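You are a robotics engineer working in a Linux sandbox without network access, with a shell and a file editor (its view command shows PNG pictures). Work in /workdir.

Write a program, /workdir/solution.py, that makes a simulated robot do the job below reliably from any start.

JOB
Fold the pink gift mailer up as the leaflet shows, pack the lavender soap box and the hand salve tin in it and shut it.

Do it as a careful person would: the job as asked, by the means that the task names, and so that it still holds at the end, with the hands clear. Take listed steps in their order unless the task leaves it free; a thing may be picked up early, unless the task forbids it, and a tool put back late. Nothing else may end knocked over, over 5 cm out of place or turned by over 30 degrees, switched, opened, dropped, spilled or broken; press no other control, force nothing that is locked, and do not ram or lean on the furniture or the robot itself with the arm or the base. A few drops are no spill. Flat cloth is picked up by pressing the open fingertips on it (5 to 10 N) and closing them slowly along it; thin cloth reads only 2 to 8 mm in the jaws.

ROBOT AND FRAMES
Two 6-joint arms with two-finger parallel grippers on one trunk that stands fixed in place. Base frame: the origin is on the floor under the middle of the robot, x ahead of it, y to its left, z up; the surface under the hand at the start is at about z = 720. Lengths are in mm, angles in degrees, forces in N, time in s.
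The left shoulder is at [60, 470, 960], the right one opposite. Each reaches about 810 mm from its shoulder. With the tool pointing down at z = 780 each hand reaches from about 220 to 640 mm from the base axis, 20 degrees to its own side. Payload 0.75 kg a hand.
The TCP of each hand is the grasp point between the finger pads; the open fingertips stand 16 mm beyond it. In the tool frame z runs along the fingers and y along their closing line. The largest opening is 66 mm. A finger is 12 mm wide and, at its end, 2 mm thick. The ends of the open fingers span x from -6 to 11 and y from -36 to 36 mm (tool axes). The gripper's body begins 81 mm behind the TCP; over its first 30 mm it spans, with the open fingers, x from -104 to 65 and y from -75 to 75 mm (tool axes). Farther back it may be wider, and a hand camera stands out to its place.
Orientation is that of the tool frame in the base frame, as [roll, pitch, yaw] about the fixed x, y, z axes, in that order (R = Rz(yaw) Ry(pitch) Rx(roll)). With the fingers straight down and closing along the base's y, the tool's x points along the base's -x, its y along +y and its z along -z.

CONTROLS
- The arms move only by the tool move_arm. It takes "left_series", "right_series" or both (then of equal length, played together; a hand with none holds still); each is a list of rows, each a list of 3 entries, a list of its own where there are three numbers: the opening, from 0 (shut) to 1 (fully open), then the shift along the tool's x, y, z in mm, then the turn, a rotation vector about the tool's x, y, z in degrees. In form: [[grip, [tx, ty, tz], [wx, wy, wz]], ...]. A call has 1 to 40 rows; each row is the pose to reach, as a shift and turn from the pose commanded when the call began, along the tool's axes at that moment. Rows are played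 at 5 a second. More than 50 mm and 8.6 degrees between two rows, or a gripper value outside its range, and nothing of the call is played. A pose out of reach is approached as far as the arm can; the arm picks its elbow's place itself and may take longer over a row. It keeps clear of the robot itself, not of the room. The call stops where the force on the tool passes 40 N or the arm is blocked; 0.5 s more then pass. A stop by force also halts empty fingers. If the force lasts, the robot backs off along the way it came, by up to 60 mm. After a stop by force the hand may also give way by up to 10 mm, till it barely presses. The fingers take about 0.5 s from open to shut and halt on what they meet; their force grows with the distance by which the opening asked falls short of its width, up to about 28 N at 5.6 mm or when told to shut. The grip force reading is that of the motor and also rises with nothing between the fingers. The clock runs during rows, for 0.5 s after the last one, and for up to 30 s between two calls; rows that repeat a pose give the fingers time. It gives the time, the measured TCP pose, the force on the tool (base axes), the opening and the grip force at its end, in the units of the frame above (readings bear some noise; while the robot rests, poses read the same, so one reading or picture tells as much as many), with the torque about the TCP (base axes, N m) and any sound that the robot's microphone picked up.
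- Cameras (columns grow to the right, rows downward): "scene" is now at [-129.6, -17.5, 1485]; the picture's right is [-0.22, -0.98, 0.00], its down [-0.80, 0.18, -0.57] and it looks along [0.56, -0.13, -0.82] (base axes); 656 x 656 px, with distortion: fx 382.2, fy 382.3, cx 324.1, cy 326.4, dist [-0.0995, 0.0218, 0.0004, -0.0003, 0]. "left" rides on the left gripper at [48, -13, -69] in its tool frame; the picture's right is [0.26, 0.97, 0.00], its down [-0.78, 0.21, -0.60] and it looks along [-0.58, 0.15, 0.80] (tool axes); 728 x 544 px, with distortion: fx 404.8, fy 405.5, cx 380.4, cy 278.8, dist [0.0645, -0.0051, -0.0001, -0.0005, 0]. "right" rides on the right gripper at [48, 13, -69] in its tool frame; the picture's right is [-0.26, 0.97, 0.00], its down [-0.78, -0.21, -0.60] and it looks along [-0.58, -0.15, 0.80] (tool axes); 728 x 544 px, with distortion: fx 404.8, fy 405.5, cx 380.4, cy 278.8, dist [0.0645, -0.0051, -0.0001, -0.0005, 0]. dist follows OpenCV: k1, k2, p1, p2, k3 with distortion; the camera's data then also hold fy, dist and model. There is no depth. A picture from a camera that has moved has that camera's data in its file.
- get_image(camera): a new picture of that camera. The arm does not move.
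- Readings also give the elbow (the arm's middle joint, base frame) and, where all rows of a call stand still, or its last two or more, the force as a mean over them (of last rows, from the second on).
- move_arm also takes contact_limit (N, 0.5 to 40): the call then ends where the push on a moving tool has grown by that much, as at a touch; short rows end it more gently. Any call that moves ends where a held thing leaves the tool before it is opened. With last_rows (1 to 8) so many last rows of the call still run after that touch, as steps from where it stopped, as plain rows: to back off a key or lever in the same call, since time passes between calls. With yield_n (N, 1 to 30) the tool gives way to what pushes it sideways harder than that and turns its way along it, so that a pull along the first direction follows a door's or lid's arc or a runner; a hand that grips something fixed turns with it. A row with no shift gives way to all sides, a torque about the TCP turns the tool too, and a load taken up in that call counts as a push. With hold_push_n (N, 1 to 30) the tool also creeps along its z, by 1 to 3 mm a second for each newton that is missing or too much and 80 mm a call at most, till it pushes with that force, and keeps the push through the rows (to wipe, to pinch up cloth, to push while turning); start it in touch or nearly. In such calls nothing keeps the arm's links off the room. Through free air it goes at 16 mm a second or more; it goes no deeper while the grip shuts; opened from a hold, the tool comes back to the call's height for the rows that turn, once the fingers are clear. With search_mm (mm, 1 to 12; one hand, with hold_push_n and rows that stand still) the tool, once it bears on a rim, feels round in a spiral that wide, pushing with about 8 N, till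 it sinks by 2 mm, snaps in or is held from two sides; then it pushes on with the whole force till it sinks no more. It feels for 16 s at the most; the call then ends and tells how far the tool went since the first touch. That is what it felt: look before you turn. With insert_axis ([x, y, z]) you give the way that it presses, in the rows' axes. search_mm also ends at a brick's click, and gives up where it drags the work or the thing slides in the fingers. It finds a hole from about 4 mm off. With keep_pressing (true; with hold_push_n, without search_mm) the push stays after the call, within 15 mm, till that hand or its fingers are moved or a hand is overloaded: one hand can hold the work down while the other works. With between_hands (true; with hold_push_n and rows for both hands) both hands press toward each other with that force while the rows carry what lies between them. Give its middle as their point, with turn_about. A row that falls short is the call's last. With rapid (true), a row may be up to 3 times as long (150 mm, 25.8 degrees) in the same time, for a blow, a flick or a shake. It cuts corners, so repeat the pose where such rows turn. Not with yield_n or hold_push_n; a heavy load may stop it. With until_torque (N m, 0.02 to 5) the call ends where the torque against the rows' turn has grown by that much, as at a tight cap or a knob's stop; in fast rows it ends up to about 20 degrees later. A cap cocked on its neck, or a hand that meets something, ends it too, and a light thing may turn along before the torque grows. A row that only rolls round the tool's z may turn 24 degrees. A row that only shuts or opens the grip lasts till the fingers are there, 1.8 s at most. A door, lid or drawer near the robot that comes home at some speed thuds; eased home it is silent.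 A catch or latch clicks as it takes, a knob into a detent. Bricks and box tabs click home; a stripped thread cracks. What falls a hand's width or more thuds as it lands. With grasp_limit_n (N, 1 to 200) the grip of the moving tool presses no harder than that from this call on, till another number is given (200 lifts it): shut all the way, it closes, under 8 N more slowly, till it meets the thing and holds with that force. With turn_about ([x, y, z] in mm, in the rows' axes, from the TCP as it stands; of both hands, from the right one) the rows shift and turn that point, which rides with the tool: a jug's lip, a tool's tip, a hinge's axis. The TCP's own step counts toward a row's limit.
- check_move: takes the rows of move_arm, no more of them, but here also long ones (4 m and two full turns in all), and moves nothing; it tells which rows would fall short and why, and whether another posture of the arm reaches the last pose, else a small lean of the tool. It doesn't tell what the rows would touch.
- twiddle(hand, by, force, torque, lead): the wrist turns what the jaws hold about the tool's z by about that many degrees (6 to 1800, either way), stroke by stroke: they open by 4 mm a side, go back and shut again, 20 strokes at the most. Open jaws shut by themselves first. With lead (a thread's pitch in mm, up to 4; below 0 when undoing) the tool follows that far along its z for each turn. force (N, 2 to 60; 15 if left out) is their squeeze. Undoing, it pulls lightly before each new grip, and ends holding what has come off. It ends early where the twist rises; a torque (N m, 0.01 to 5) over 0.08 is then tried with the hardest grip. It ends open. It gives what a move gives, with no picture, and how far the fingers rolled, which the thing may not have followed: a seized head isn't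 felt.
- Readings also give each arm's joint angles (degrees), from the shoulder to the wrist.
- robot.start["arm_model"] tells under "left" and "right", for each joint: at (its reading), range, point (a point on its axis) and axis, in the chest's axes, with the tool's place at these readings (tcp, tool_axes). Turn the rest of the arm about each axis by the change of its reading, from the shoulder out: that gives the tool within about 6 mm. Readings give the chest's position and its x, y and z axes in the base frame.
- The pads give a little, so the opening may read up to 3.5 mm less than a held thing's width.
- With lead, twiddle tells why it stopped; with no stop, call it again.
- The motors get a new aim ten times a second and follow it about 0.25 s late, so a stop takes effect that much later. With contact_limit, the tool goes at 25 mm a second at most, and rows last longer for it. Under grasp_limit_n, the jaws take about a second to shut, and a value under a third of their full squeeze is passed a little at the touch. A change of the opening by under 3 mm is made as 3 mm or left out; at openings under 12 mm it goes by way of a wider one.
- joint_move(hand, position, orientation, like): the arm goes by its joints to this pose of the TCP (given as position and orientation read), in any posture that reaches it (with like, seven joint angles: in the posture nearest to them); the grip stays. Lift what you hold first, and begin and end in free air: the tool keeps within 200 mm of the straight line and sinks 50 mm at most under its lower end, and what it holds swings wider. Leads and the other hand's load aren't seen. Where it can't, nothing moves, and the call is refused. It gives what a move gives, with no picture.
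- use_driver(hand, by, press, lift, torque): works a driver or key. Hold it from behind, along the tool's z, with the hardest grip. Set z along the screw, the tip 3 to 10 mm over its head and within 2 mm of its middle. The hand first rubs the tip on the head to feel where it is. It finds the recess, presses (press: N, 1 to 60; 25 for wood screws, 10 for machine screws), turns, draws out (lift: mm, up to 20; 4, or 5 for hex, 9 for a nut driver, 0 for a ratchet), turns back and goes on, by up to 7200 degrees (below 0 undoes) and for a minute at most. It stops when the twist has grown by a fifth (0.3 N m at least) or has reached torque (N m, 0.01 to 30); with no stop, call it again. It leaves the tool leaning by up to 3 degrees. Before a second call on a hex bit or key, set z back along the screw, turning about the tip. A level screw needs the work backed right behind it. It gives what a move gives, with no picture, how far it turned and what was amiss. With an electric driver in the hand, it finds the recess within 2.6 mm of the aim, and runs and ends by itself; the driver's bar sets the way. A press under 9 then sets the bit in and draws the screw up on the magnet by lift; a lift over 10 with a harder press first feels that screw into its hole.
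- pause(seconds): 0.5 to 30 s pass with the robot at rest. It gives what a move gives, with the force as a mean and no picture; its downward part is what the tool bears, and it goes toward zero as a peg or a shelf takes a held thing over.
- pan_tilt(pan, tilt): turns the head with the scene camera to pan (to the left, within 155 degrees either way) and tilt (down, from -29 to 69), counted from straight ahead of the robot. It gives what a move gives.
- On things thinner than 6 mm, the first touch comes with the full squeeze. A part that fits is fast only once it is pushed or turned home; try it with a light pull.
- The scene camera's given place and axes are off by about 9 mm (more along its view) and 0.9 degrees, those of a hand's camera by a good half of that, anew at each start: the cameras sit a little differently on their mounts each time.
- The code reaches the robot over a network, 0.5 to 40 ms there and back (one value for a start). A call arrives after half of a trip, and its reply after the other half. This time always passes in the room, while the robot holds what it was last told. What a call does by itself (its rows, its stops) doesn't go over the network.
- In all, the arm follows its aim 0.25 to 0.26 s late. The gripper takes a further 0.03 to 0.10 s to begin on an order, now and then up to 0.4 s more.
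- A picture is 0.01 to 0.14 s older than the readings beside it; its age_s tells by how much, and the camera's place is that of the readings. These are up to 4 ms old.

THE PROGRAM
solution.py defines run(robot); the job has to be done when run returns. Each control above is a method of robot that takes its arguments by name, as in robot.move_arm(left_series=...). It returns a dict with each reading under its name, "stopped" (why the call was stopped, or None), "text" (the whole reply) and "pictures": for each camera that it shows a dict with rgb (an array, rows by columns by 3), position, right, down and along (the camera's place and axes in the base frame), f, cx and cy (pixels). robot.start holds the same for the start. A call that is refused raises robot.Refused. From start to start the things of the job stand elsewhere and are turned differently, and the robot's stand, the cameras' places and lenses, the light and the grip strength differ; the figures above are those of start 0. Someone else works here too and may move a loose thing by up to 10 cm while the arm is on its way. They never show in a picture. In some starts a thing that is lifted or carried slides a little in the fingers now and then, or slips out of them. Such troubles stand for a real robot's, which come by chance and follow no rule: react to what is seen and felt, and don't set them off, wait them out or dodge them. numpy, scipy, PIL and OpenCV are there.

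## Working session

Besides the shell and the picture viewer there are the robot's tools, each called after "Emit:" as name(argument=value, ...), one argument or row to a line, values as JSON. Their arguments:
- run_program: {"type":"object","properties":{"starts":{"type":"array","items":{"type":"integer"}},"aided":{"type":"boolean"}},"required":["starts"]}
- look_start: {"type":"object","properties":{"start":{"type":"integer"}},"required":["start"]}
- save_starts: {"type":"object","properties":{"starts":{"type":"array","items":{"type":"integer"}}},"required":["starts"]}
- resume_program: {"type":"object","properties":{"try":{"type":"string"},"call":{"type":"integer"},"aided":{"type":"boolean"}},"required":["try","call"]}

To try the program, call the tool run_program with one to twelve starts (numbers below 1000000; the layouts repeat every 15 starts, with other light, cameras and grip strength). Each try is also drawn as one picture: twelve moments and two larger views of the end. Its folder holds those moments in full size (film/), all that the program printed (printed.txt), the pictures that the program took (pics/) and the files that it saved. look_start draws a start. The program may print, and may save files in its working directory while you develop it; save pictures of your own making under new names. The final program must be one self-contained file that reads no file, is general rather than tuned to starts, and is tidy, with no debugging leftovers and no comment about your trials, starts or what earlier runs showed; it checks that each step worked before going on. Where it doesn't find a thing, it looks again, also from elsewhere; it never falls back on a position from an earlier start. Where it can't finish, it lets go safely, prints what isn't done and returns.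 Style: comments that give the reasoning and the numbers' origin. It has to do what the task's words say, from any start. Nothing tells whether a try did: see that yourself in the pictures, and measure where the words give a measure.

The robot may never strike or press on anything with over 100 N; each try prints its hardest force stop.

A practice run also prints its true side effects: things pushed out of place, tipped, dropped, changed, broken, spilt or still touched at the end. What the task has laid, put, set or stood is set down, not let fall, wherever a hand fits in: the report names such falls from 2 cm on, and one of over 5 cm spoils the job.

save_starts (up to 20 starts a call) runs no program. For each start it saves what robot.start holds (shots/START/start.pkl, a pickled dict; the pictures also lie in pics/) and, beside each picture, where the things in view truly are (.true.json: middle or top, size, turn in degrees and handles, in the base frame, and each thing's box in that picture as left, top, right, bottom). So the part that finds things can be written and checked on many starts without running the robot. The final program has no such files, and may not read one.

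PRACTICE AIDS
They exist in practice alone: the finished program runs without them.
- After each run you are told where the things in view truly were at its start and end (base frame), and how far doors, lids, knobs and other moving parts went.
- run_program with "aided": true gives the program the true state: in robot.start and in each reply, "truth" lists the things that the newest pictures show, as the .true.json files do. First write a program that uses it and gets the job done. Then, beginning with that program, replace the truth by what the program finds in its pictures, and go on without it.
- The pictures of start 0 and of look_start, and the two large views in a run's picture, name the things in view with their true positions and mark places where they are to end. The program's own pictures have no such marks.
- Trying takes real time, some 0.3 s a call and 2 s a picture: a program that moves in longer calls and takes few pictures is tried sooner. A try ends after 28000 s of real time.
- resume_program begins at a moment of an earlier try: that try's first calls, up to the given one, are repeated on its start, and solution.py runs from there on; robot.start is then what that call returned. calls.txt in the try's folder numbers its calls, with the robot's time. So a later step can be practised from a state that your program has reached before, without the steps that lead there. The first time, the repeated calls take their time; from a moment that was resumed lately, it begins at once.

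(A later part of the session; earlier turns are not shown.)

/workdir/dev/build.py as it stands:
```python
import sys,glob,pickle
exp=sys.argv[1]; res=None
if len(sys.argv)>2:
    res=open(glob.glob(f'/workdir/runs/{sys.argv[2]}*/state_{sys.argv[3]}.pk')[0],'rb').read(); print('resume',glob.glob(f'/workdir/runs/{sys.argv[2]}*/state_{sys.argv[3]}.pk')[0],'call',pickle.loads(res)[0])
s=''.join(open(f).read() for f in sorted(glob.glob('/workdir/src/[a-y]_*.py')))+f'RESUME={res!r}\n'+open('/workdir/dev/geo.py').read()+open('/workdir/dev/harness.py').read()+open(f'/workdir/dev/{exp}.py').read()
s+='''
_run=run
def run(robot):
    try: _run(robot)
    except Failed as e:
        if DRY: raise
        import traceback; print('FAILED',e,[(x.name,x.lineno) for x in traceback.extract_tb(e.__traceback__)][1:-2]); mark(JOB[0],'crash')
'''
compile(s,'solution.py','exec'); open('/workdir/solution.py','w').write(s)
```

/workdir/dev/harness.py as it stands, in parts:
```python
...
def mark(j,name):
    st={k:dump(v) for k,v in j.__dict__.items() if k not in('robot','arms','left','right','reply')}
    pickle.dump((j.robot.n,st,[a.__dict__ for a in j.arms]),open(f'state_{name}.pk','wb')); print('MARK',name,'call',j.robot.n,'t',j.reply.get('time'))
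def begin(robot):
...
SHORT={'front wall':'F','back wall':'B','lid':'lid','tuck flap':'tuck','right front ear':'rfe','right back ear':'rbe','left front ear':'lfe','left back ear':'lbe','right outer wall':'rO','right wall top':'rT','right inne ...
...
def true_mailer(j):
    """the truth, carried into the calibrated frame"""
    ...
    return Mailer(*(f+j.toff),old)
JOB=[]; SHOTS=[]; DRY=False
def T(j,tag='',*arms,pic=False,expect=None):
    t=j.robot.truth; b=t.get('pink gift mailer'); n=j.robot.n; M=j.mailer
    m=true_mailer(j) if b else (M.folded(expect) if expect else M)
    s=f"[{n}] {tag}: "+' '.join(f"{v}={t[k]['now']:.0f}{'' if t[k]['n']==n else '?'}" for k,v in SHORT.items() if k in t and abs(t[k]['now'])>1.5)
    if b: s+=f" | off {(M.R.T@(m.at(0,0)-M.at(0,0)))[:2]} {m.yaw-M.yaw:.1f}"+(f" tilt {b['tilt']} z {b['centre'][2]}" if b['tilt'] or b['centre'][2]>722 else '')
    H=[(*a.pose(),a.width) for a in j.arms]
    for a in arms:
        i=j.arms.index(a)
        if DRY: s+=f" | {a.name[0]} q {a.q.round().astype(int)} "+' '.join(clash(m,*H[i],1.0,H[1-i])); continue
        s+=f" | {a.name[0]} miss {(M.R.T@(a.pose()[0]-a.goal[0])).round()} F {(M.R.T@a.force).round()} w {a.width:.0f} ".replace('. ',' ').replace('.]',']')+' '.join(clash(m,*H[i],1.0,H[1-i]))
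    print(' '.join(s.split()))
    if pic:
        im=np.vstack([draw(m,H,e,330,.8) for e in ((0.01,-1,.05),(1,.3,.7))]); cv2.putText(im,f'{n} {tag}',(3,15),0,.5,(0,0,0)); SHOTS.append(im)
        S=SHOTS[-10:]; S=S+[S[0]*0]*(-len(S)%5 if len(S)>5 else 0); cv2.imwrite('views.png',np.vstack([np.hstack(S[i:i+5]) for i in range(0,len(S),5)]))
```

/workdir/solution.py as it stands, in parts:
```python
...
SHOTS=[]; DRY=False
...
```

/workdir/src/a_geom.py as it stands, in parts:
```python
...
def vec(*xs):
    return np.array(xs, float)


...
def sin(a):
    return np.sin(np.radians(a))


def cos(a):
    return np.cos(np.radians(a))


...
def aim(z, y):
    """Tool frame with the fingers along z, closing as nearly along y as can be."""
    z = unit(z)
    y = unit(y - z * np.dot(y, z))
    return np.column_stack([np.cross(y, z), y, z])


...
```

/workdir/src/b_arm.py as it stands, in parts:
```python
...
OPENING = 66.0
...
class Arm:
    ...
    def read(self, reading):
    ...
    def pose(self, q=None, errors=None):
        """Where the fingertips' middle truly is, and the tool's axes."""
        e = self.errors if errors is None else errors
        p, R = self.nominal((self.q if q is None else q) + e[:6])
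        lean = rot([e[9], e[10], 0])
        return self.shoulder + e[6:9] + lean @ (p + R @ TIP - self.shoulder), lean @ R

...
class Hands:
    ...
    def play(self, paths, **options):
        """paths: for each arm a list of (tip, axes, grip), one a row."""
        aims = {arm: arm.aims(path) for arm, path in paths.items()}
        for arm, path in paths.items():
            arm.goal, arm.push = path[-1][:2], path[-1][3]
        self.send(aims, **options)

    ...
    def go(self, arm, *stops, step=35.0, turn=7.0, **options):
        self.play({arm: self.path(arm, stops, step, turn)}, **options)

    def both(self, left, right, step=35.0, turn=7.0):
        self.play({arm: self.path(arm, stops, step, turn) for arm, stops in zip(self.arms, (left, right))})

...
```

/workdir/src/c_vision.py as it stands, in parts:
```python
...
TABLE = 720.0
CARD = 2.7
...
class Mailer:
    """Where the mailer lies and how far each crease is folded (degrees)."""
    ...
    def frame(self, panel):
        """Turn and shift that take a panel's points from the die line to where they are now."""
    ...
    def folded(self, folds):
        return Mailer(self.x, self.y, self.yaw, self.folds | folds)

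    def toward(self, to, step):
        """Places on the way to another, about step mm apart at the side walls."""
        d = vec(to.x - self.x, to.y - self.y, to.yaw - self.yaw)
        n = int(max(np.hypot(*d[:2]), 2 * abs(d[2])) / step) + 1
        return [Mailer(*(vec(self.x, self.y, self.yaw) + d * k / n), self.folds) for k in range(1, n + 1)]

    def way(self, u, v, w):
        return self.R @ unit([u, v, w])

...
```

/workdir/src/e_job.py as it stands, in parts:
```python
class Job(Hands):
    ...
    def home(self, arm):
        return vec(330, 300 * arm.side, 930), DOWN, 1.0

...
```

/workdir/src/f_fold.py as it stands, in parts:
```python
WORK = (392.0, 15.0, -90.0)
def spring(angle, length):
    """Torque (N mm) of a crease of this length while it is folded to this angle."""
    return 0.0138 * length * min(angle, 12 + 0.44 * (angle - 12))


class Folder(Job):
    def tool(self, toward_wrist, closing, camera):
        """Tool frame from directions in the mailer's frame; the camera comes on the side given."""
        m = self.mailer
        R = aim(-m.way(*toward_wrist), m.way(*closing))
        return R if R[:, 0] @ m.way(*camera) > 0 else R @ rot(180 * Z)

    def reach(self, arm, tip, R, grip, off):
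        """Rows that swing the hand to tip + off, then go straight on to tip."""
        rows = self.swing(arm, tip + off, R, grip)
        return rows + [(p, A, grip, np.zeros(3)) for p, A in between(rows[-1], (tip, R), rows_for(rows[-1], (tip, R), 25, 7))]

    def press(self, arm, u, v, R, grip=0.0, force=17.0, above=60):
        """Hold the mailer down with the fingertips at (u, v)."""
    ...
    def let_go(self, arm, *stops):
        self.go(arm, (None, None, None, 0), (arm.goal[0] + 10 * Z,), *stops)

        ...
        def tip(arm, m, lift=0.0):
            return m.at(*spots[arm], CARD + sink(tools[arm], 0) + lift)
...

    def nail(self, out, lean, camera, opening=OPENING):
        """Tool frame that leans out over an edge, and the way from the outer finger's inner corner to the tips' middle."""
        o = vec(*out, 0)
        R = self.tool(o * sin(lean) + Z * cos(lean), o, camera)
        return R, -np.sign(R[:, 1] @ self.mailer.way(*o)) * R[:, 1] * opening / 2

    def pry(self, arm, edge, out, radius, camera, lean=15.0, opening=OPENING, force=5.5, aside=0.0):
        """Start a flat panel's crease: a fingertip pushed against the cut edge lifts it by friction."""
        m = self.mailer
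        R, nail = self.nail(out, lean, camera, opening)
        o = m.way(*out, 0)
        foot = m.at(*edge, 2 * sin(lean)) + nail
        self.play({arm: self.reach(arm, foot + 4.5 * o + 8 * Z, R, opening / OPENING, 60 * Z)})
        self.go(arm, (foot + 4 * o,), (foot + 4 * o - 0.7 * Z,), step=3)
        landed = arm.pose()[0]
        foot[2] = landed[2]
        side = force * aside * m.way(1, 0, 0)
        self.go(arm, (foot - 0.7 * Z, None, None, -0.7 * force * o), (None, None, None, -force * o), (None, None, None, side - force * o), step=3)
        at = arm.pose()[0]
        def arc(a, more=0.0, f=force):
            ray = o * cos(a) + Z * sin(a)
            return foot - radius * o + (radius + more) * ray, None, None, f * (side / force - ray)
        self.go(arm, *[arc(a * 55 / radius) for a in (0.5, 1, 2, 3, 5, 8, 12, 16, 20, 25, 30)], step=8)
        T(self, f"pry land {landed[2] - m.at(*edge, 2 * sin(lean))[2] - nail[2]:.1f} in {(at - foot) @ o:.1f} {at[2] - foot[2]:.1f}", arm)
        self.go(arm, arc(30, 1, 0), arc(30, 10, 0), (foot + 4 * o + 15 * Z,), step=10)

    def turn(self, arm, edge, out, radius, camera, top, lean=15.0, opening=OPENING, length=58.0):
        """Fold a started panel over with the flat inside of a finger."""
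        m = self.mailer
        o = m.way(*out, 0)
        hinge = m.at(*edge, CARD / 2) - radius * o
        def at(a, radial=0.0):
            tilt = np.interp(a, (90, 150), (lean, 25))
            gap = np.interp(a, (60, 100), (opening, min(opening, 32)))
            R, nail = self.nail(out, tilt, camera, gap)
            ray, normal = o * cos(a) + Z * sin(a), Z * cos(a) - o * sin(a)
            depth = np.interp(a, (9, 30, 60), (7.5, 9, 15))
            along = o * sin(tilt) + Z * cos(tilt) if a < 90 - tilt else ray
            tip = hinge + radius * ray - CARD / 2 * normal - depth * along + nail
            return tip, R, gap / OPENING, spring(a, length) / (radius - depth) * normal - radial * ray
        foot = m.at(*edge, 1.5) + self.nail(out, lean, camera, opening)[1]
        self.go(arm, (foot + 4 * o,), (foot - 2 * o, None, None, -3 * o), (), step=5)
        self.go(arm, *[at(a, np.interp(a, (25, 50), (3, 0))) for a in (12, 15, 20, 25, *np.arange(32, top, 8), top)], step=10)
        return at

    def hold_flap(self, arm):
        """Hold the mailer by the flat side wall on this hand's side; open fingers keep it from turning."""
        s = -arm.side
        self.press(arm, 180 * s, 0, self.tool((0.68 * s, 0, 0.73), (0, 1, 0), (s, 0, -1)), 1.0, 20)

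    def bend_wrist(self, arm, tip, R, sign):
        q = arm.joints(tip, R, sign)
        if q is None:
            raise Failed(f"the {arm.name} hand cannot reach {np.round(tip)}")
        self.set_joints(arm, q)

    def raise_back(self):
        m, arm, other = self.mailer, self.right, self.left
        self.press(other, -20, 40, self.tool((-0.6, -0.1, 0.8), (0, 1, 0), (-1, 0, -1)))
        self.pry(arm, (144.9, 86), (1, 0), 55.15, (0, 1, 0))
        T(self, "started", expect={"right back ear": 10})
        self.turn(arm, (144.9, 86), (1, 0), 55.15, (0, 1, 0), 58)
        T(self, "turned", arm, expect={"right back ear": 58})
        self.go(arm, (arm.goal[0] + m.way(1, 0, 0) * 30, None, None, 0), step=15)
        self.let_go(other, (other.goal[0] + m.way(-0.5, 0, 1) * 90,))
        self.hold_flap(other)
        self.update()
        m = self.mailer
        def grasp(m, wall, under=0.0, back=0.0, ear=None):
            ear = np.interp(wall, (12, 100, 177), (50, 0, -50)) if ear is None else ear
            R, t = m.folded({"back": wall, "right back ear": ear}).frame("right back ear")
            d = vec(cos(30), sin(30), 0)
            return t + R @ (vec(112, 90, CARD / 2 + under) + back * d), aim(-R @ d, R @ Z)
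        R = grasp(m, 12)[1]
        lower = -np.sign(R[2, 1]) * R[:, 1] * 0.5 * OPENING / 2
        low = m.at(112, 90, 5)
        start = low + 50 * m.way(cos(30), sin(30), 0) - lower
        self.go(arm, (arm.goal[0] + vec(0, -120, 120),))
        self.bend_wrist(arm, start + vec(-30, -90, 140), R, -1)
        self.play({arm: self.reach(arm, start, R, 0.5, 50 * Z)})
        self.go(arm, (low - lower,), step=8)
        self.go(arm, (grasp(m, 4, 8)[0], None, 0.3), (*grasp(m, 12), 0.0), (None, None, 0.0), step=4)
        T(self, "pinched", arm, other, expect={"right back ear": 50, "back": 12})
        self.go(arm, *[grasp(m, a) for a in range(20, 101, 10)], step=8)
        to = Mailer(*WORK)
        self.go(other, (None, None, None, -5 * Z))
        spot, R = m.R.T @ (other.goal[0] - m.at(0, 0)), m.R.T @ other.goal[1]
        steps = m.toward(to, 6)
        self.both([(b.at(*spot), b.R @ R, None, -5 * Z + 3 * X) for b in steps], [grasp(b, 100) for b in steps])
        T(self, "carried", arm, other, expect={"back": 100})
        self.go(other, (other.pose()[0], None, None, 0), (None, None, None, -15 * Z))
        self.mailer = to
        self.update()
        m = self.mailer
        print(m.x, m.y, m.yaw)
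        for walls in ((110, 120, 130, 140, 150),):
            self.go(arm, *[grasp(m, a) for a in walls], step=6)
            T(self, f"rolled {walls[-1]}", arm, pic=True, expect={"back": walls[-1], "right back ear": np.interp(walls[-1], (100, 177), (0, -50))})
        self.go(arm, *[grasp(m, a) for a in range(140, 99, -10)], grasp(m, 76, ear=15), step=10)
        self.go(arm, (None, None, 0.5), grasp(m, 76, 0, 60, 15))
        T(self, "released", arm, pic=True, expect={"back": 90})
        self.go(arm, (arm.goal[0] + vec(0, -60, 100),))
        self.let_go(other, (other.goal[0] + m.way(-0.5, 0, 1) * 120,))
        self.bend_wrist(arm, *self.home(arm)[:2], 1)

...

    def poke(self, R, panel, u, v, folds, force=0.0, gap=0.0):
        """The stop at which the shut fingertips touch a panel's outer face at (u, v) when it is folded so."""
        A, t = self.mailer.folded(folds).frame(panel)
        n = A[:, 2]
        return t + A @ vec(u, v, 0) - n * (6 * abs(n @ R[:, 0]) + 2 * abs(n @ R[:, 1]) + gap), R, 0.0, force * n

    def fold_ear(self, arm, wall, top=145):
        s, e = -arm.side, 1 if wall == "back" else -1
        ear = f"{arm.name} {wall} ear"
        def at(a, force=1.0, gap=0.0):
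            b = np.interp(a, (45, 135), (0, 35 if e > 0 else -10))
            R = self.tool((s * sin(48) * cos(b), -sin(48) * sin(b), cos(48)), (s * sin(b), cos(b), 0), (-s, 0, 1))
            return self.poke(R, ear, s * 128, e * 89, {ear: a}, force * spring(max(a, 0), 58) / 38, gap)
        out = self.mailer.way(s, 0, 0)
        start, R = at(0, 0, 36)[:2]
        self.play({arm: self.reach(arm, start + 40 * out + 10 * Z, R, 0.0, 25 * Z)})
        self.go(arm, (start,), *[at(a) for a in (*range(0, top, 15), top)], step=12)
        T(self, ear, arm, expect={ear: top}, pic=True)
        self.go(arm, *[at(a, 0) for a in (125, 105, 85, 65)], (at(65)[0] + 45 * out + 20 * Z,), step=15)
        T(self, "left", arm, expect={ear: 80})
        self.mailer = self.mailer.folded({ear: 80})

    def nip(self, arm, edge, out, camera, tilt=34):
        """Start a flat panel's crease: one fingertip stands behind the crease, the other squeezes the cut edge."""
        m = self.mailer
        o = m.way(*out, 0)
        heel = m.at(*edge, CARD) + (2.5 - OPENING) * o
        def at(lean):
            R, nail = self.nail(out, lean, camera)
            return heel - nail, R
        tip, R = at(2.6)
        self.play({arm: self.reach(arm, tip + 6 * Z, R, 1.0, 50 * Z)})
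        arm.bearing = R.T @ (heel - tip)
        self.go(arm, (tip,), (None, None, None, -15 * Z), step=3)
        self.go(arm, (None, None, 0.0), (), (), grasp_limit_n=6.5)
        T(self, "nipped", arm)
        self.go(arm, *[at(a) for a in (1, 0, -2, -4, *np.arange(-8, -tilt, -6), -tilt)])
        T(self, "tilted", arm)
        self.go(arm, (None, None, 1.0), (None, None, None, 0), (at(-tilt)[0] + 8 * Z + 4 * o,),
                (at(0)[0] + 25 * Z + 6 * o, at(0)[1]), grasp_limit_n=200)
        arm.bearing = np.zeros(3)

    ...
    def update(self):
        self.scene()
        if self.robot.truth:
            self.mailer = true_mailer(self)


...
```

View /workdir/pics/a.png

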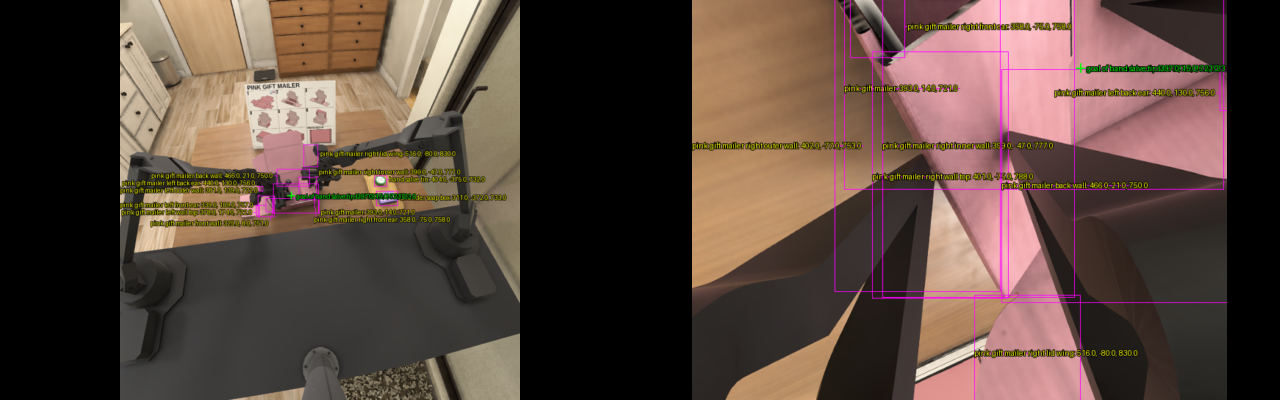

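```bash
cd /workdir && python3 - <<'E'
s=open('dev/harness.py').read()
s=s.replace('''if k in t and abs(t[k]['now'])>1.5)''','''if k in t and abs(t[k]['now'])>1.5 and abs(t[k]['now']-LAST.get(k,0))>.9); LAST.update({k:t[k]['now'] for k in SHORT if k in t and abs(t[k]['now']-LAST.get(k,0))>.9})''')
s=s.replace("JOB=[]; SHOTS","LAST={}; JOB=[]; SHOTS").replace('''{'' if t[k]['n']==n else '?'}''','').replace("abs(t[k]['now'])>1.5 and ","")
open('dev/harness.py','w').write(s)
E
python3 dev/build.py e15 033 ears && python3 dev/dry.py -q | tail -4
```

```text
resume /workdir/runs/033_start5/state_ears.pk call 138
   press left h 0.0 slant -4.1 -> -4.1 F [0. 0. 0.]
MARK right call 165 t 52.1
dry ok, time 52
```

Emit:
resume_program(
  try="runs/033_start5",
  call=138,
  aided=true,
)

```text
start 5: the program ran to its end; ended at 342 s after 25 calls; force stops 1, the hardest at 42 N; side effects: gift mailer right side is still touched; gift mailer right inner is still touched; picture: runs/035_start5/film.png
truly, at the start (base frame, mm): pink gift mailer middle [302.0, -43.0, 721.0], turned -125.0 degrees; lavender soap box middle [311.0, -372.0, 733.0], turned -88.0 degrees; pink gift mailer inside top [306.0, -45.0, 723.0], turned -125.0 degrees; hand salve tin middle [404.0, -375.0, 732.0], turned -92.0 degrees; pink gift mailer left outer wall middle [374.0, 59.0, 721.0], turned to -0.0 degrees (shut 90.0, open 0.0); pink gift mailer back wall middle [376.0, -95.0, 721.0], turned to -0.0 degrees (shut 90.0, open 0.0); pink gift mailer left back ear middle [442.0, 1.0, 721.0], turned to 0.0 degrees (shut 90.0, open 0.0); pink gift mailer left wall top middle [394.0, 88.0, 721.0], turned to 0.0 degrees (shut 90.0, open 0.0); pink gift mailer front wall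 middle [229.0, 9.0, 721.0], turned to 0.0 degrees (shut 90.0, open 0.0); pink gift mailer left front ear middle [296.0, 103.0, 721.0], turned to -0.0 degrees (shut 90.0, open 0.0); pink gift mailer left inner wall middle [414.0, 116.0, 721.0], turned to 0.0 degrees (shut 90.0, open 0.0); pink gift mailer left lid wing middle [510.0, -61.0, 721.0], turned to 0.0 degrees (shut 90.0, open 0.0); pink gift mailer lid middle [449.0, -146.0, 721.0], turned to -0.0 degrees (shut 90.0, open 0.0); pink gift mailer right outer wall middle [230.0, -145.0, 721.0], turned to -0.0 degrees (shut 90.0, open 0.0); pink gift mailer right back ear middle [308.0, -189.0, 721.0], turned to 0.0 degrees (shut 90.0, open 0.0); outer shower door middle [168.0, -645.0, 944.0], slid to 0.0 (shut 0.0, open 580.0)
truly, at the end (base frame, mm): pink gift mailer middle [395.0, 24.0, 722.0], turned -86.0 degrees; lavender soap box middle [311.0, -372.0, 733.0], turned -88.0 degrees; pink gift mailer inside top [399.0, 24.0, 723.0], turned -86.0 degrees; hand salve tin middle [404.0, -375.0, 732.0], turned -92.0 degrees; pink gift mailer right wall top middle [402.0, -66.0, 788.0], turned to 25.1 degrees (shut 90.0, open 0.0); pink gift mailer right inner wall middle [400.0, -37.0, 777.0], turned to 90.1 degrees (shut 90.0, open 0.0); pink gift mailer right front ear middle [356.0, -67.0, 759.0], turned to 95.7 degrees (shut 90.0, open 0.0); pink gift mailer right outer wall middle [402.0, -68.0, 753.0], turned to 91.6 degrees (shut 90.0, open 0.0); pink gift mailer front wall middle [325.0, 19.0, 751.0], turned to 68.4 degrees (shut 90.0, open 0.0); pink gift mailer left front ear middle [341.0, 120.0, 759.0], turned to 68.2 degrees (shut 90.0, open 0.0); pink gift mailer back wall middle [468.0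, 29.0, 750.0], turned to 64.9 degrees (shut 90.0, open 0.0); pink gift mailer right lid wing middle [514.0, -73.0, 831.0], turned to 0.0 degrees (shut 90.0, open 0.0); pink gift mailer left lid wing middle [499.0, 137.0, 830.0], turned to -1.4 degrees (shut 90.0, open 0.0); pink gift mailer left back ear middle [444.0, 138.0, 756.0], turned to 39.1 degrees (shut 90.0, open 0.0); pink gift mailer left wall top middle [383.0, 183.0, 722.0], turned to 2.7 degrees (shut 90.0, open 0.0); pink gift mailer left outer wall middle [386.0, 149.0, 722.0], turned to 0.0 degrees (shut 90.0, open 0.0)
truly, parts that move: pink gift mailer left outer wall turns from 90 (shut) to 0 (open) degrees: -0 at the start, -0 to -0 on the way, 0 at the end; pink gift mailer back wall turns from 90 (shut) to 0 (open) degrees: -0 at the start, -0 to 69.2 on the way, 64.9 at the end; pink gift mailer left back ear turns from 90 (shut) to 0 (open) degrees: 0 at the start, 0 to 39.3 on the way, 39.1 at the end; pink gift mailer left wall top turns from 90 (shut) to 0 (open) degrees: 0 at the start, 0 to 2.7 on the way, 2.7 at the end; pink gift mailer front wall turns from 90 (shut) to 0 (open) degrees: 0 at the start, 0 to 73.7 on the way, 68.4 at the end; pink gift mailer left front ear turns from 90 (shut) to 0 (open) degrees: -0 at the start, -0 to 68.5 on the way, 68.2 at the end; pink gift mailer left inner wall turns from 90 (shut) to 0 (open) degrees: 0 at the start, 0 to 5.8 on the way, 5.8 at the end; pink gift mailer left lid wing turns from 90 (shut) to 0 (open) degrees: 0 at the start, -1.5 to 0 on the way, -1.4 at the end
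[143] nipped: rfe=74 rbe=70 lfe=68 lbe=39 lT=3 lI=6 lW=-2 | off [ 1. -0.1] 0.0 | r miss [-1 -3 0] F [ 1 -2 17] w 64 f-/right outer:0 f-/right top:-0 f+/right inner:-2 f+/table:-0
[144] tilted: F=73 rfe=85 rT=8 rI=26 | off [ 0.8 -0.2] -0.1 | r miss [-2 -3 0] F [ 3 -4 18] w 63 f-/right front ear:-7 f-/right outer:1 f-/right top:1 f+/right inner:-2
   press left h 0.2 slant -4.2 -> -3.7 F [ 0.7  1.8 17.1]
[151] under: B=69 lid=-1 rfe=74 rT=7 rI=19 | off [0.6 0.6] 0.1 | r miss [5 0 0] F [ 8 -0 -2] w 0 f+/right inner:-2
[152] rising: rO=33 rT=15 rI=49 | off [0.1 0.7] 0.2 | r miss [0 2 3] F [ 2 -1 -2] w 30 f+/right inner:0 | l miss [-1 0 -0] F [-2 -0 19] w 0
[154] curl 70: B=64 rfe=110 rbe=103 rO=96 rI=43 | off [0.1 0.7] 0.2 | r miss [2 3 1] F [ 4 -2 3] w 36 f+/right inner:0
[155] curl 90: F=72 rfe=120 rbe=108 rO=98 rT=23 rI=52 | off [0.1 0.7] 0.2 | r miss [0 3 4] F [ 5 -3 4] w 41 f+/right inner:-0
[156] curl 120: F=70 rfe=119 rbe=112 rT=39 rI=56 | off [0.1 0.7] 0.2 | r miss [-5 5 12] F [ 2 -1 1] w 38 f+/right inner:0
   MSG 157 stopped in row 3 (right hand): the held thing left the tool; the commanded pose is now the measured one
[157] curl 135: F=68 rfe=124 rO=100 rT=30 rI=68 | off [0.1 0.7] 0.2 | r miss [-8 6 19] F [ 4 -3 6] w 34 f-/right outer:0 f+/right inner:0
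[159] curl 165: rfe=120 rT=20 rI=82 | off [-5.7 4.4] 0.2 | r miss [-19 10 34] F [ 6 -7 20] w 26 f-/right outer:-0 f-/right top:0 f+/right inner:0
[160] curl 175: F=67 rfe=118 rbe=110 rT=11 rI=91 | off [-6.6 4.7] 0.1 | r miss [-22 10 37] F [ 6 -7 23] w 24 f-/right outer:-0 f-/right top:0 f+/right inner:0
[161] squeezed: rfe=117 rT=6 rI=97 | off [-6.6 5.2] 0.2 | r miss [-22 11 38] F [ 7 -9 28] w 23 f-/right outer:-0 f-/right top:-0 f+/right inner:0
[162] down 8: rO=99 rI=98 | off [-6.6 5.2] 0.2 | r miss [-22 11 38] F [ 5 -7 33] w 23 f-/right outer:-1 f-/right top:-1 f+/right inner:0
   MSG 163 stops so far: 1, the hardest at 42 N
   MSG 163 stopped in row 3 (right hand): the force on the tool passed its limit at 42 N (the readings are from after the stop); the commanded pose is now the measured one
FAILED a move was stopped: stopped in row 3 (right hand): the force on the tool passed its limit at 42 N (the readings are from after the stop); the commanded pose is now the measured one [('run', 1024), ('roll_wall', 888), ('go', 286)]
MARK crash call 163 t 342.2
```

```bash
cd /workdir && python3 - <<'E'
s=open('src/f_fold.py').read()
a=s.index("    def pry("); b=s.index("    def turn(")
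s=s[:a]+s[b:]
s=s.replace("self.press(arm, 180 * s, 0,","self.press(arm, 153 * s, 0,")
a=s.index("    def raise_back("); b=s.index("    def poke(")
s=s[:a]+'''    def raise_back(self):
        m, arm, other = self.mailer, self.right, self.left
        self.nip(arm, (144.9, 86), (1, 0), (0, -1, 0), 30)
        self.go(arm, (arm.goal[0] + vec(0, -120, 120),))
        self.press(other, -20, 40, self.tool((-0.6, -0.1, 0.8), (0, 1, 0), (-1, 0, -1)))
        self.update()
        m = self.mailer
        def grasp(m, wall, under=0.0, back=0.0, ear=None):
            ear = np.interp(wall, (12, 100, 155), (50, 0, -55)) if ear is None else ear
            R, t = m.folded({"back": wall, "right back ear": ear}).frame("right back ear")
            d = vec(cos(30), sin(30), 0)
            return t + R @ (vec(112, 90, CARD / 2 + under) + back * d), aim(-R @ d, R @ Z)
        R = grasp(m, 12)[1]
        lower = -np.sign(R[2, 1]) * R[:, 1] * 0.5 * OPENING / 2
        low = m.at(112, 90, 3.5)
        d = m.way(cos(15), sin(15), 0)
        start = low + 45 * d - lower
        self.bend_wrist(arm, start + vec(-30, -90, 140), R, -1)
        self.play({arm: self.reach(arm, start + 5 * Z, R, 0.5, 50 * Z)})
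        self.go(arm, (start,), (start - 15 * d, None, None, -2 * d), (start - 22 * d + 4 * Z,), step=4)
        T(self, "under", arm, expect={"right back ear": 20})
        self.go(arm, (low - lower + 5 * Z, None, None, 0), step=6)
        T(self, "in", arm, expect={"right back ear": 45})
        self.go(arm, (grasp(m, 4, 8)[0], None, 0.3), (*grasp(m, 12), 0.0), (None, None, 0.0), step=4)
        T(self, "pinched", arm, other, expect={"right back ear": 50, "back": 12})
        self.let_go(other, (other.goal[0] + m.way(-0.5, 0, 1) * 40,))
        self.hold_flap(other)
        self.go(arm, *[grasp(m, a) for a in range(20, 101, 10)], step=8)
        to = Mailer(*WORK)
        self.go(other, (None, None, None, -5 * Z))
        spot, R = m.R.T @ (other.goal[0] - m.at(0, 0)), m.R.T @ other.goal[1]
        steps = m.toward(to, 6)
        self.both([(b.at(*spot), b.R @ R, None, -5 * Z + 3 * X) for b in steps], [grasp(b, 100) for b in steps])
        self.go(other, (other.pose()[0], None, None, 0), (None, None, None, -15 * Z))
        self.mailer = to
        self.update()
        m = self.mailer
        T(self, f"carried {m.x:.0f} {m.y:.0f} {m.yaw:.0f}", arm, other, expect={"back": 100})
        self.go(arm, *[grasp(m, a) for a in (110, 120, 130, 140, 150, 155)], step=6)
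        T(self, "rolled", arm, pic=True, expect={"back": 155, "right back ear": -55})
        for f in (8, 15, 22, 22):
            self.go(arm, (None, None, None, -f * Z), (), (), ())
            T(self, f"pressed {f}", arm, expect={"back": 155, "right back ear": -55})
        self.go(arm, (None, None, None, 0), *[grasp(m, a) for a in range(140, 99, -10)], grasp(m, 86, ear=5), step=10)
        self.go(arm, (None, None, 0.5), grasp(m, 86, 0, 60, 5))
        self.go(arm, (arm.goal[0] + vec(0, -60, 100),))
        self.bend_wrist(arm, *self.home(arm)[:2], 1)
        self.update()
        T(self, "released", arm, pic=True, expect={"back": 85})

    def raise_front(self):
        arm, other, m = self.right, self.left, self.mailer
        self.nip(arm, (-30, -121.9), (0, -1), (-1, 0, 0), 27)
        R, nail = self.nail((0, -1), 12, (-1, 0, 0))
        self.go(arm, (m.at(-40, -127, 12) + nail, R))
        push = self.turn(arm, (-40, -121.9), (0, -1), 62.8, (-1, 0, 0), 60, 12, length=180)
        T(self, "60", arm, other, expect={"front": 60})
        self.go(arm, *[push(a) for a in (*range(68, 140, 8), 143)], step=10)
        T(self, "143", arm, expect={"front": 143})
        for f in (12, 20, 24, 24):
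            self.go(arm, (push(152)[0], None, None, -f * Z), (), (), ())
            T(self, f"pressed {f}", arm, expect={"front": 152})
        self.go(arm, *[(*push(a)[:3], 0) for a in (145, 130, 110, 90, 72)], (m.at(-30, -68, 100),), step=15)
        self.go(arm, (m.at(120, -60, 130),), (m.at(220, -30, 130),))
        self.update()
        T(self, "front", arm, other, pic=True, expect={"front": 87})

'''+s[b:]
a=s.index("    def fold_ear("); b=s.index("    def nip(")
s=s[:a]+'''    def fold_ear(self, arm, wall, top=155):
        s, e = -arm.side, 1 if wall == "back" else -1
        ear = f"{arm.name} {wall} ear"
        def at(a, force=1.0):
            b = np.interp(a, (45, 135), (0, 30 if e > 0 else -21))
            R = self.tool((s * sin(45) * cos(b), -sin(45) * sin(b), cos(45)), (s * sin(b), cos(b), 0), (-s, 0, 1))
            tip, *rest = self.poke(R, ear, s * 126, e * 77, {ear: a}, force * spring(max(a, 0), 58) / 38)
            return vec(*tip[:2], TABLE + np.interp(a * force, (90, top), (22 if force else 15, 15))), *rest
        out = self.mailer.way(s, 0, 0)
        start, R = at(0)[:2]
        start = start + self.mailer.way(0, e, 0) * 36
        self.play({arm: self.reach(arm, start + 35 * out + 12 * Z, R, 0.0, 25 * Z)})
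        self.go(arm, (start,), *[at(a) for a in (*range(0, top, 15), top)], step=12)
        T(self, ear, arm, expect={ear: top}, pic=True)
        self.go(arm, *[at(a, 0) for a in (135, 115, 95, 75)], (at(75, 0)[0] + 20 * out,), (at(75, 0)[0] + 55 * out + 20 * Z,), step=15)
        T(self, "left", arm, expect={ear: 80})
        self.mailer = self.mailer.folded({ear: 80})

    def fold_ears(self):
        for arm, other in (self.right, self.left), (self.left, self.right):
            if arm is self.left:
                self.hold_flap(other)
            self.update()
            self.fold_ear(arm, "back")
            self.fold_ear(arm, "front")
            self.let_go(other, (other.goal[0] + self.mailer.way(-other.side, 0, 1) * 70,))
        self.update()
        T(self, "ears")

'''+s[b:]
s=s.replace("depth = np.interp(a, (9, 30, 60), (7.5, 9, 15))","depth = np.interp(a, (9, 45, 75), (7.5, 8, 15))")
s=s.replace("np.interp(a, (25, 50), (3, 0))","np.interp(a, (20, 45), (2.5, 0))")
s=s.replace('''        if self.robot.truth:
            self.mailer = true_mailer(self)''','''        if self.robot.truth:
            self.mailer = true_mailer(self)''')
open('src/f_fold.py','w').write(s)
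s=open('dev/harness.py').read()
s=s.replace("    m=true_mailer(j) if b else (M.folded(expect) if expect else M)\n","    m=true_mailer(j) if b else (M.folded(expect) if expect else M)\n    if DRY and tag in('released','front'): j.mailer=m\n")
open('dev/harness.py','w').write(s)
E
cat > dev/e9.py <<'E'
def run(robot):
    j=begin(robot)
    j.raise_back(); mark(j,'back')
    j.raise_front(); mark(j,'front')
    j.fold_ears(); mark(j,'ears')
E
python3 dev/build.py e9 021 sq && python3 dev/dry.py | cut -c1-220 | tail -42
```

```text
resume /workdir/runs/021_start5/state_sq.pk call 38
[41] nipped: | r q [49 44 88 0 46 52] f+/right back ear:-1 f-/right back ear:-1
[42] tilted: | r q [ 56 65 46 -16 95 62]
   press left h 0.0 slant 5.3 -> 5.3 F [0. 0. 0.]
[51] under: | r q [ 31 45 94 -127 -54 161] f-/right back ear:1
[52] in: | r q [ 34 46 92 -126 -53 164]
[53] pinched: | r q [ 34 45 93 -126 -53 163] f+/right back ear:-1 f-/right back ear:-1 | l q [ 50 42 103 76 22 -119] f+/floor:-0 f-/floor:-0
   press left h 0.0 slant 0.0 -> 0.0 F [0. 0. 0.]
[62] carried 392 15 -90: | r q [ 28 47 103 -79 -49 22] f+/right back ear:-1 f-/right back ear:-1 | l q [ 27 39 115 81 38 -141] f+/left outer:0 f-/left outer:0 f+/left top:0 f-/left top:0
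[63] rolled: | r q [ 40 38 99 -134 -23 13] f+/right back ear:-1 f-/right back ear:-1
[64] pressed 8: | r q [ 40 38 99 -134 -23 13] f+/right back ear:-1 f-/right back ear:-1
[65] pressed 15: | r q [ 40 38 99 -134 -23 13] f+/right back ear:-1 f-/right back ear:-1
[66] pressed 22: | r q [ 40 38 99 -134 -23 13] f+/right back ear:-1 f-/right back ear:-1
[67] pressed 22: | r q [ 40 38 99 -134 -23 13] f+/right back ear:-1 f-/right back ear:-1
[72] released: | r q [ 33 -3 116 -2 66 31]
MARK back call 72 t 57.899999999999984
[75] nipped: | r q [ 67 60 54 -5 64 156] f+/front:-1 f-/front:-1
FAILED the right hand cannot reach [302.  45. 731.] [('run', 1024), ('run', 1019), ('raise_front', 778), ('nip', 842), ('go', 286)]
near [ 62.9  64.5  44.    5.4  74.8 149.1] solve [ 60.2  68.   36.8  12.2  82.5 147.8]
```

```bash
cd /workdir && python3 - <<'E'
s=open('src/f_fold.py').read()
s=s.replace("def nail(self, out, lean, camera, opening=OPENING):","def nail(self, out, lean, camera, opening=OPENING, aside=(0, 0)):")
s=s.replace("R = self.tool(o * sin(lean) + Z * cos(lean), o, camera)","R = self.tool(o * sin(lean) + Z * cos(lean) + vec(*aside, 0), o * cos(lean) - Z * sin(lean), camera)")
s=s.replace("def nip(self, arm, edge, out, camera, tilt=34):","def nip(self, arm, edge, out, camera, tilt=34, aside=(0, 0)):")
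s=s.replace("heel = m.at(*edge, CARD) + (2.5 - OPENING) * o","heel = m.at(*edge, CARD + 6 * np.hypot(*aside)) + (2.5 - OPENING) * o")
s=s.replace("            R, nail = self.nail(out, lean, camera)\n            return heel","            R, nail = self.nail(out, lean, camera, aside=aside)\n            return heel")
s=s.replace("(1, 0), (0, -1, 0), 30)","(1, 0), (0, -1, 0), 30, (0, -0.12))")
s=s.replace("self.nip(arm, (-30, -121.9), (0, -1), (-1, 0, 0), 27)","self.nip(arm, (30, -121.9), (0, -1), (-1, 0, 0), 32)")
s=s.replace("        self.go(arm, (m.at(-40, -127, 12) + nail, R))","        self.go(arm, (m.at(-40, -127, 22) + nail, R), (m.at(-40, -127, 12) + nail, R))")
open('src/f_fold.py','w').write(s)
E
python3 dev/build.py e9 021 sq && python3 dev/dry.py | cut -c1-220 | sed -n '2p;14,50p'
```

```text
resume /workdir/runs/021_start5/state_sq.pk call 38
[42] tilted: | r q [ 58 62 53 -21 89 65]
[72] released: | r q [ 33 -3 116 -2 66 31]
MARK back call 72 t 58.09999999999999
[75] nipped: | r q [ 64 49 77 -5 53 154] f+/front:-1 f-/front:-1
[76] tilted: | r q [ 52 66 45 23 90 136]
[80] 60: | r q [ 67 58 49 -14 68 159] f-/front:0 | l q [ 27 39 115 81 38 -141] f+/left outer:0 f-/left outer:0 f+/left top:0 f-/left top:0
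[81] 143: | r q [ 66 61 47 -26 63 164] f-/front:0
[82] pressed 12: | r q [ 66 62 46 -26 62 163] f-/front:0
[83] pressed 20: | r q [ 66 62 46 -26 62 163] f-/front:0
[84] pressed 24: | r q [ 66 62 46 -26 62 163] f-/front:0
[85] pressed 24: | r q [ 66 62 46 -26 62 163] f-/front:0
[88] front: | r q [ 47 13 113 -14 45 143] | l q [ 27 39 115 81 38 -141] f+/left outer:0 f-/left outer:0 f+/left top:0 f-/left top:0
MARK front call 88 t 91.99999999999997
[91] right back ear: | r q [ 46 44 103 132 14 33] f+/right back ear:-0 rail/right front ear:-6 rail/right wing:-2
[92] left: | r q [ 28 36 114 90 33 44]
[94] right front ear: | r q [40 47 94 66 46 54] f+/right back ear:0 f+/right front ear:0 f-/right front ear:-0
[95] left: | r q [ 29 36 116 78 41 41]
   press right h 0.0 slant 0.0 -> -0.0 F [0. 0. 0.]
[102] left back ear: | l q [ 43 42 108 131 18 29] f+/left back ear:1 f-/left back ear:-0 rail/left front ear:-6 rail/left wing:-1
[103] left: | l q [ 24 35 117 87 36 41]
[105] left front ear: | l q [37 45 99 65 47 49] f-/left back ear:0 f+/left front ear:-0 f-/left front ear:0
[106] left: | l q [ 25 35 119 75 44 38]
[108] ears:
MARK ears call 108 t 141.7
dry ok, time 142
```

```bash
cd /workdir && python3 - <<'E'
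s=open('src/f_fold.py').read()
s=s.replace('''            self.fold_ear(arm, "back")
            self.fold_ear(arm, "front")''','''            self.fold_ear(arm, "front")
            self.fold_ear(arm, "back")''').replace("(0, 30 if e > 0 else -21)","(0, 34 if e > 0 else -20)")
open('src/f_fold.py','w').write(s)
E
python3 dev/build.py e9 021 sq && python3 dev/dry.py | cut -c1-220 | grep "ear:"|tail -4
```

```text
resume /workdir/runs/021_start5/state_sq.pk call 38
[91] right front ear: | r q [40 47 95 67 45 54] rail/right back ear:-1 f+/right front ear:0 f-/right front ear:-0
[94] right back ear: | r q [ 47 43 104 147 12 22] rail/front:-0 f+/right back ear:-0 f-/right front ear:-12 rail/right front ear:1
[102] left front ear: | l q [ 37 45 100 66 46 49] rail/left back ear:-1 f+/left front ear:-0 f-/left front ear:1
[105] left back ear: | l q [ 44 42 109 144 17 21] rail/front:-0 f+/left back ear:1 f-/left back ear:-0 f+/left front ear:-12 rail/left front ear:1
```

```bash
cd /workdir && python3 - <<'E'
s=open('src/f_fold.py').read()
s=s.replace('''            self.fold_ear(arm, "front")
            self.fold_ear(arm, "back")''','''            self.fold_ear(arm, "back")
            self.fold_ear(arm, "front")''').replace("(0, 34 if e > 0 else -20)","(0, 30 if e > 0 else -17)")
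open('src/f_fold.py','w').write(s)
E
python3 dev/build.py e9 021 sq && python3 dev/dry.py -q | tail -1
```

```text
resume /workdir/runs/021_start5/state_sq.pk call 38
dry ok, time 142
```

Emit:
resume_program(
  try="runs/021_start5",
  call=38,
  aided=true,
)

```text
start 5: the program ran to its end; ended at 218 s after 70 calls; force stops 0; side effects: none; picture: runs/036_start5/film.png
truly, at the start (base frame, mm): pink gift mailer middle [302.0, -43.0, 721.0], turned -125.0 degrees; lavender soap box middle [311.0, -372.0, 733.0], turned -88.0 degrees; pink gift mailer inside top [306.0, -45.0, 723.0], turned -125.0 degrees; hand salve tin middle [404.0, -375.0, 732.0], turned -92.0 degrees; pink gift mailer left outer wall middle [374.0, 59.0, 721.0], turned to -0.0 degrees (shut 90.0, open 0.0); pink gift mailer back wall middle [376.0, -95.0, 721.0], turned to -0.0 degrees (shut 90.0, open 0.0); pink gift mailer left back ear middle [442.0, 1.0, 721.0], turned to 0.0 degrees (shut 90.0, open 0.0); pink gift mailer left wall top middle [394.0, 88.0, 721.0], turned to 0.0 degrees (shut 90.0, open 0.0); pink gift mailer front wall middle [229.0, 9.0, 721.0], turned to 0.0 degrees (shut 90.0, open 0.0); pink gift mailer left front ear middle [296.0, 103.0, 721.0], turned to -0.0 degrees (shut 90.0, open 0.0); pink gift mailer left inner wall middle [414.0, 116.0, 721.0], turned to 0.0 degrees (shut 90.0, open 0.0); pink gift mailer left lid wing middle [510.0, -61.0, 721.0], turned to 0.0 degrees (shut 90.0, open 0.0); pink gift mailer lid middle [449.0, -146.0, 721.0], turned to -0.0 degrees (shut 90.0, open 0.0); pink gift mailer right outer wall middle [230.0, -145.0, 721.0], turned to -0.0 degrees (shut 90.0, open 0.0); pink gift mailer right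 back ear middle [308.0, -189.0, 721.0], turned to 0.0 degrees (shut 90.0, open 0.0); outer shower door middle [168.0, -645.0, 944.0], slid to 0.0 (shut 0.0, open 580.0)
truly, at the end (base frame, mm): pink gift mailer middle [386.0, 14.0, 722.0], turned -86.0 degrees; lavender soap box middle [311.0, -372.0, 733.0], turned -88.0 degrees; pink gift mailer inside top [390.0, 14.0, 723.0], turned -86.0 degrees; hand salve tin middle [404.0, -375.0, 732.0], turned -92.0 degrees; pink gift mailer right inner wall middle [398.0, -180.0, 722.0], turned to 0.0 degrees (shut 90.0, open 0.0); pink gift mailer right wall top middle [396.0, -146.0, 722.0], turned to 0.1 degrees (shut 90.0, open 0.0); pink gift mailer left front ear middle [289.0, 124.0, 722.0], turned to 0.6 degrees (shut 90.0, open 0.0); pink gift mailer left wall top middle [375.0, 173.0, 722.0], turned to -0.1 degrees (shut 90.0, open 0.0); pink gift mailer left inner wall middle [373.0, 207.0, 722.0], turned to 0.2 degrees (shut 90.0, open 0.0); pink gift mailer right outer wall middle [394.0, -111.0, 722.0], turned to -0.0 degrees (shut 90.0, open 0.0); pink gift mailer left outer wall middle [378.0, 138.0, 722.0], turned to 0.0 degrees (shut 90.0, open 0.0); pink gift mailer right back ear middle [433.0, -78.0, 757.0], turned to 79.9 degrees (shut 90.0, open 0.0); pink gift mailer left back ear middle [421.0, 110.0, 757.0], turned to 80.3 degrees (shut 90.0, open 0.0); pink gift mailer right lid wing middle [482.0, -86.0, 839.0], turned to 0.1 degrees (shut 90.0, open 0.0); pink gift mailer right front ear middle [304.0, -108.0, 723.0], turned to 1.2 degrees (shut 90.0, open 0.0); pink gift mailer left lid wing middle [469.0, 125.0, 839.0], turned to 0.0 degrees (shut 90.0, open 0.0)
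truly, parts that move: pink gift mailer left outer wall turns from 90 (shut) to 0 (open) degrees: -0 at the start, -5.8 to 0.7 on the way, 0 at the end; pink gift mailer back wall turns from 90 (shut) to 0 (open) degrees: -0 at the start, -0 to 146.8 on the way, 75.2 at the end; pink gift mailer left back ear turns from 90 (shut) to 0 (open) degrees: 0 at the start, -24.4 to 156.6 on the way, 80.3 at the end; pink gift mailer left wall top turns from 90 (shut) to 0 (open) degrees: 0 at the start, -0.4 to 2.8 on the way, -0.1 at the end; pink gift mailer front wall turns from 90 (shut) to 0 (open) degrees: 0 at the start, 0 to 1.1 on the way, 0.9 at the end; pink gift mailer left front ear turns from 90 (shut) to 0 (open) degrees: -0 at the start, -0 to 0.9 on the way, 0.6 at the end; pink gift mailer left inner wall turns from 90 (shut) to 0 (open) degrees: 0 at the start, 0 to 1.5 on the way, 0.2 at the end; pink gift mailer left lid wing turns from 90 (shut) to 0 (open) degrees: 0 at the start, 0 to 0 on the way, 0 at the end
e=-19 lO=-2 lT=1 | off [ 0. -1.] -0.6 tilt 1 z 722.0 | r miss [2 5 3] F [-2 4 6] w 3 f+/right back ear:-0 f-/right back ear:-1
[65] pressed 15: B=145 lbe=-20 | off [ 0. -1.] -0.6 tilt 1 z 723.0 | r miss [3 4 2] F [-0 4 13] w 3 f+/right back ear:-0 f-/right back ear:-1
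[66] pressed 22: B=146 rbe=-50 lbe=-23 lO=-3 | off [ 0. -1.] -0.6 tilt 1 z 723.0 | r miss [3 3 1] F [-3 5 17] w 3 f+/right back ear:-0 f-/right back ear:-1
[67] pressed 22: lbe=-24 | off [ 0. -1.] -0.6 tilt 1 z 723.0 | r miss [3 3 1] F [-3 5 16] w 3 f+/right back ear:-0 f-/right back ear:-1
[72] released: F=0 B=84 rbe=-9 lbe=-10 lO=0 lT=-0 | off [0. 0.] 0.0 | r miss [ 2 1 -7] F [-2 2 0] w 33
MARK back call 72 t 126.1
[75] nipped: rfe=1 | off [ 0. -0.1] -0.1 | r miss [ 0 -2 0] F [ 1 -0 16] w 64 f+/floor:0 f+/front:-0 f-/table:-0
[76] tilted: | off [ 0. -0.1] -0.1 | r miss [ 4 5 -8] F [ 0 -1 6] w 31 f+/front:1
[80] 60: | off [-0.1 2. ] 0.4 | r miss [ 3 10 2] F [ 5 -3 1] w 66 | l miss [-1 1 0] F [-0 -3 18] w 66
[81] 143: | off [-0.1 2. ] 0.4 | r miss [10 10 -5] F [-1 1 1] w 32
[82] pressed 12: | off [-0.1 2. ] 0.4 | r miss [ 12 -4 -19] F [ 5 -3 1] w 32
[83] pressed 20: | off [-0.1 2. ] 0.4 | r miss [ 12 -5 -23] F [ 4 -1 10] w 32 f-/floor:-0
[84] pressed 24: | off [-0.1 2. ] 0.4 | r miss [ 12 -5 -23] F [ 3 -1 14] w 31 f-/floor:0
[85] pressed 24: | off [-0.1 2. ] 0.4 | r miss [ 12 -5 -23] F [ 3 -0 15] w 31 f-/floor:0
[88] front: | off [0. 0.] 0.0 | r miss [ 3 1 -1] F [-2 2 -1] w 56 | l miss [-1 1 0] F [-1 -2 18] w 66 f+/left top:1
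MARK front call 88 t 166.2
[91] right back ear: B=75 rbe=156 | off [0. 0.] 0.0 | r miss [-1 2 -0] F [ 2 -2 1] w 0 f+/right back ear:0 f-/right back ear:1
[92] left: rbe=80 | off [-0. -0.] 0.0 | r miss [ 1 1 -0] F [-2 2 -3] w 0
[94] right front ear: | off [-0.2 -0. ] -0.0 | r miss [ 1 -2 -3] F [ 2 -2 2] w 0
[95] left: | off [0. 0.] 0.0 | r miss [ 0 -0 1] F [-2 2 -4] w 0
   press right h 0.6 slant -0.1 -> -0.0 F [-2.8 -0.9 23.2]
[102] left back ear: lbe=157 | off [-0. 0.] 0.0 | l miss [-1 -0 -1] F [-2 -4 2] w 0 f+/left back ear:1 f-/left back ear:-0
[103] left: lbe=80 | off [0. 0.] 0.0 | l miss [ 1 -1 0] F [ 2 1 -3] w 0
   MSG 104 left hand out of reach, approached as far as the arm can: row 5 (row 5: the arm would meet the robot's body; short by 12.0 mm and 0.0 degrees)
[105] left front ear: | off [-0.4 0. ] -0.1 | l miss [-2 1 24] F [-3 -1 3] w 0
[106] left: | off [-0.3 0. ] -0.0 | l miss [ 2 2 25] F [ 2 1 -3] w 0
[108] ears: | off [0. 0.] 0.0
MARK ears call 108 t 218.4
```

```bash
cd /workdir && head -22 runs/036_start5/printed.txt | cut -c1-230
```

```text
[41] nipped: | off [ 0.9 -0. ] 0.2 | r miss [ 0 -1 0] F [-1 0 14] w 60 f+/back:0 f-/right back ear:-2 f-/table:0
[42] tilted: rbe=34 | off [ 0.8 -0.3] 0.4 | r miss [ 1 -1 -2] F [ 5 -3 14] w 55 f+/back:0 f-/right back ear:-2
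   press left h 0.8 slant 5.5 -> 5.9 F [-0.7  1.6 16.1]
[51] under: rbe=24 | off [0. 0.] 0.0 | r miss [-6 -3 1] F [ 2 -0 -3] w 33 f-/right back ear:-1
[52] in: rbe=34 | off [0. 0.] 0.0 | r miss [ 2 2 -2] F [ 4 -3 2] w 33 f-/right back ear:-2
[53] pinched: B=8 rbe=50 | off [0.4 0. ] 0.6 | r miss [-0 3 -2] F [-6 6 -0] w 2 f+/right back ear:-0 f-/right back ear:-1 | l miss [ 0 1 -0] F [ 0 -1 16] w 0 f+/floor:1 f-/floor:1
   press left h 0.8 slant 0.2 -> 0.1 F [-5.4  1.2 26.4]
[62] carried 384 12 -87: F=1 B=99 rbe=3 | off [0. 0.] 0.0 | r miss [-1 -2 -0] F [ 1 -2 2] w 2 f+/right back ear:-1 f-/right back ear:0 | l miss [-1 -0 -0] F [ 1 -3 18] w 66
[63] rolled: B=144 rbe=-53 lbe=-13 | off [ 0. -1.] -0.6 | r miss [2 5 3] F [-3 5 -2] w 3 f+/right back ear:-0 f-/right back ear:-1
[64] pressed 8: rbe=-52 lbe=-19 lO=-2 lT=1 | off [ 0. -1.] -0.6 tilt 1 z 722.0 | r miss [2 5 3] F [-2 4 6] w 3 f+/right back ear:-0 f-/right back ear:-1
[65] pressed 15: B=145 lbe=-20 | off [ 0. -1.] -0.6 tilt 1 z 723.0 | r miss [3 4 2] F [-0 4 13] w 3 f+/right back ear:-0 f-/right back ear:-1
[66] pressed 22: B=146 rbe=-50 lbe=-23 lO=-3 | off [ 0. -1.] -0.6 tilt 1 z 723.0 | r miss [3 3 1] F [-3 5 17] w 3 f+/right back ear:-0 f-/right back ear:-1
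[67] pressed 22: lbe=-24 | off [ 0. -1.] -0.6 tilt 1 z 723.0 | r miss [3 3 1] F [-3 5 16] w 3 f+/right back ear:-0 f-/right back ear:-1
[72] released: F=0 B=84 rbe=-9 lbe=-10 lO=0 lT=-0 | off [0. 0.] 0.0 | r miss [ 2 1 -7] F [-2 2 0] w 33
MARK back call 72 t 126.1
[75] nipped: rfe=1 | off [ 0. -0.1] -0.1 | r miss [ 0 -2 0] F [ 1 -0 16] w 64 f+/floor:0 f+/front:-0 f-/table:-0
[76] tilted: | off [ 0. -0.1] -0.1 | r miss [ 4 5 -8] F [ 0 -1 6] w 31 f+/front:1
[80] 60: | off [-0.1 2. ] 0.4 | r miss [ 3 10 2] F [ 5 -3 1] w 66 | l miss [-1 1 0] F [-0 -3 18] w 66
[81] 143: | off [-0.1 2. ] 0.4 | r miss [10 10 -5] F [-1 1 1] w 32
[82] pressed 12: | off [-0.1 2. ] 0.4 | r miss [ 12 -4 -19] F [ 5 -3 1] w 32
[83] pressed 20: | off [-0.1 2. ] 0.4 | r miss [ 12 -5 -23] F [ 4 -1 10] w 32 f-/floor:-0
[84] pressed 24: | off [-0.1 2. ] 0.4 | r miss [ 12 -5 -23] F [ 3 -1 14] w 31 f-/floor:0
```

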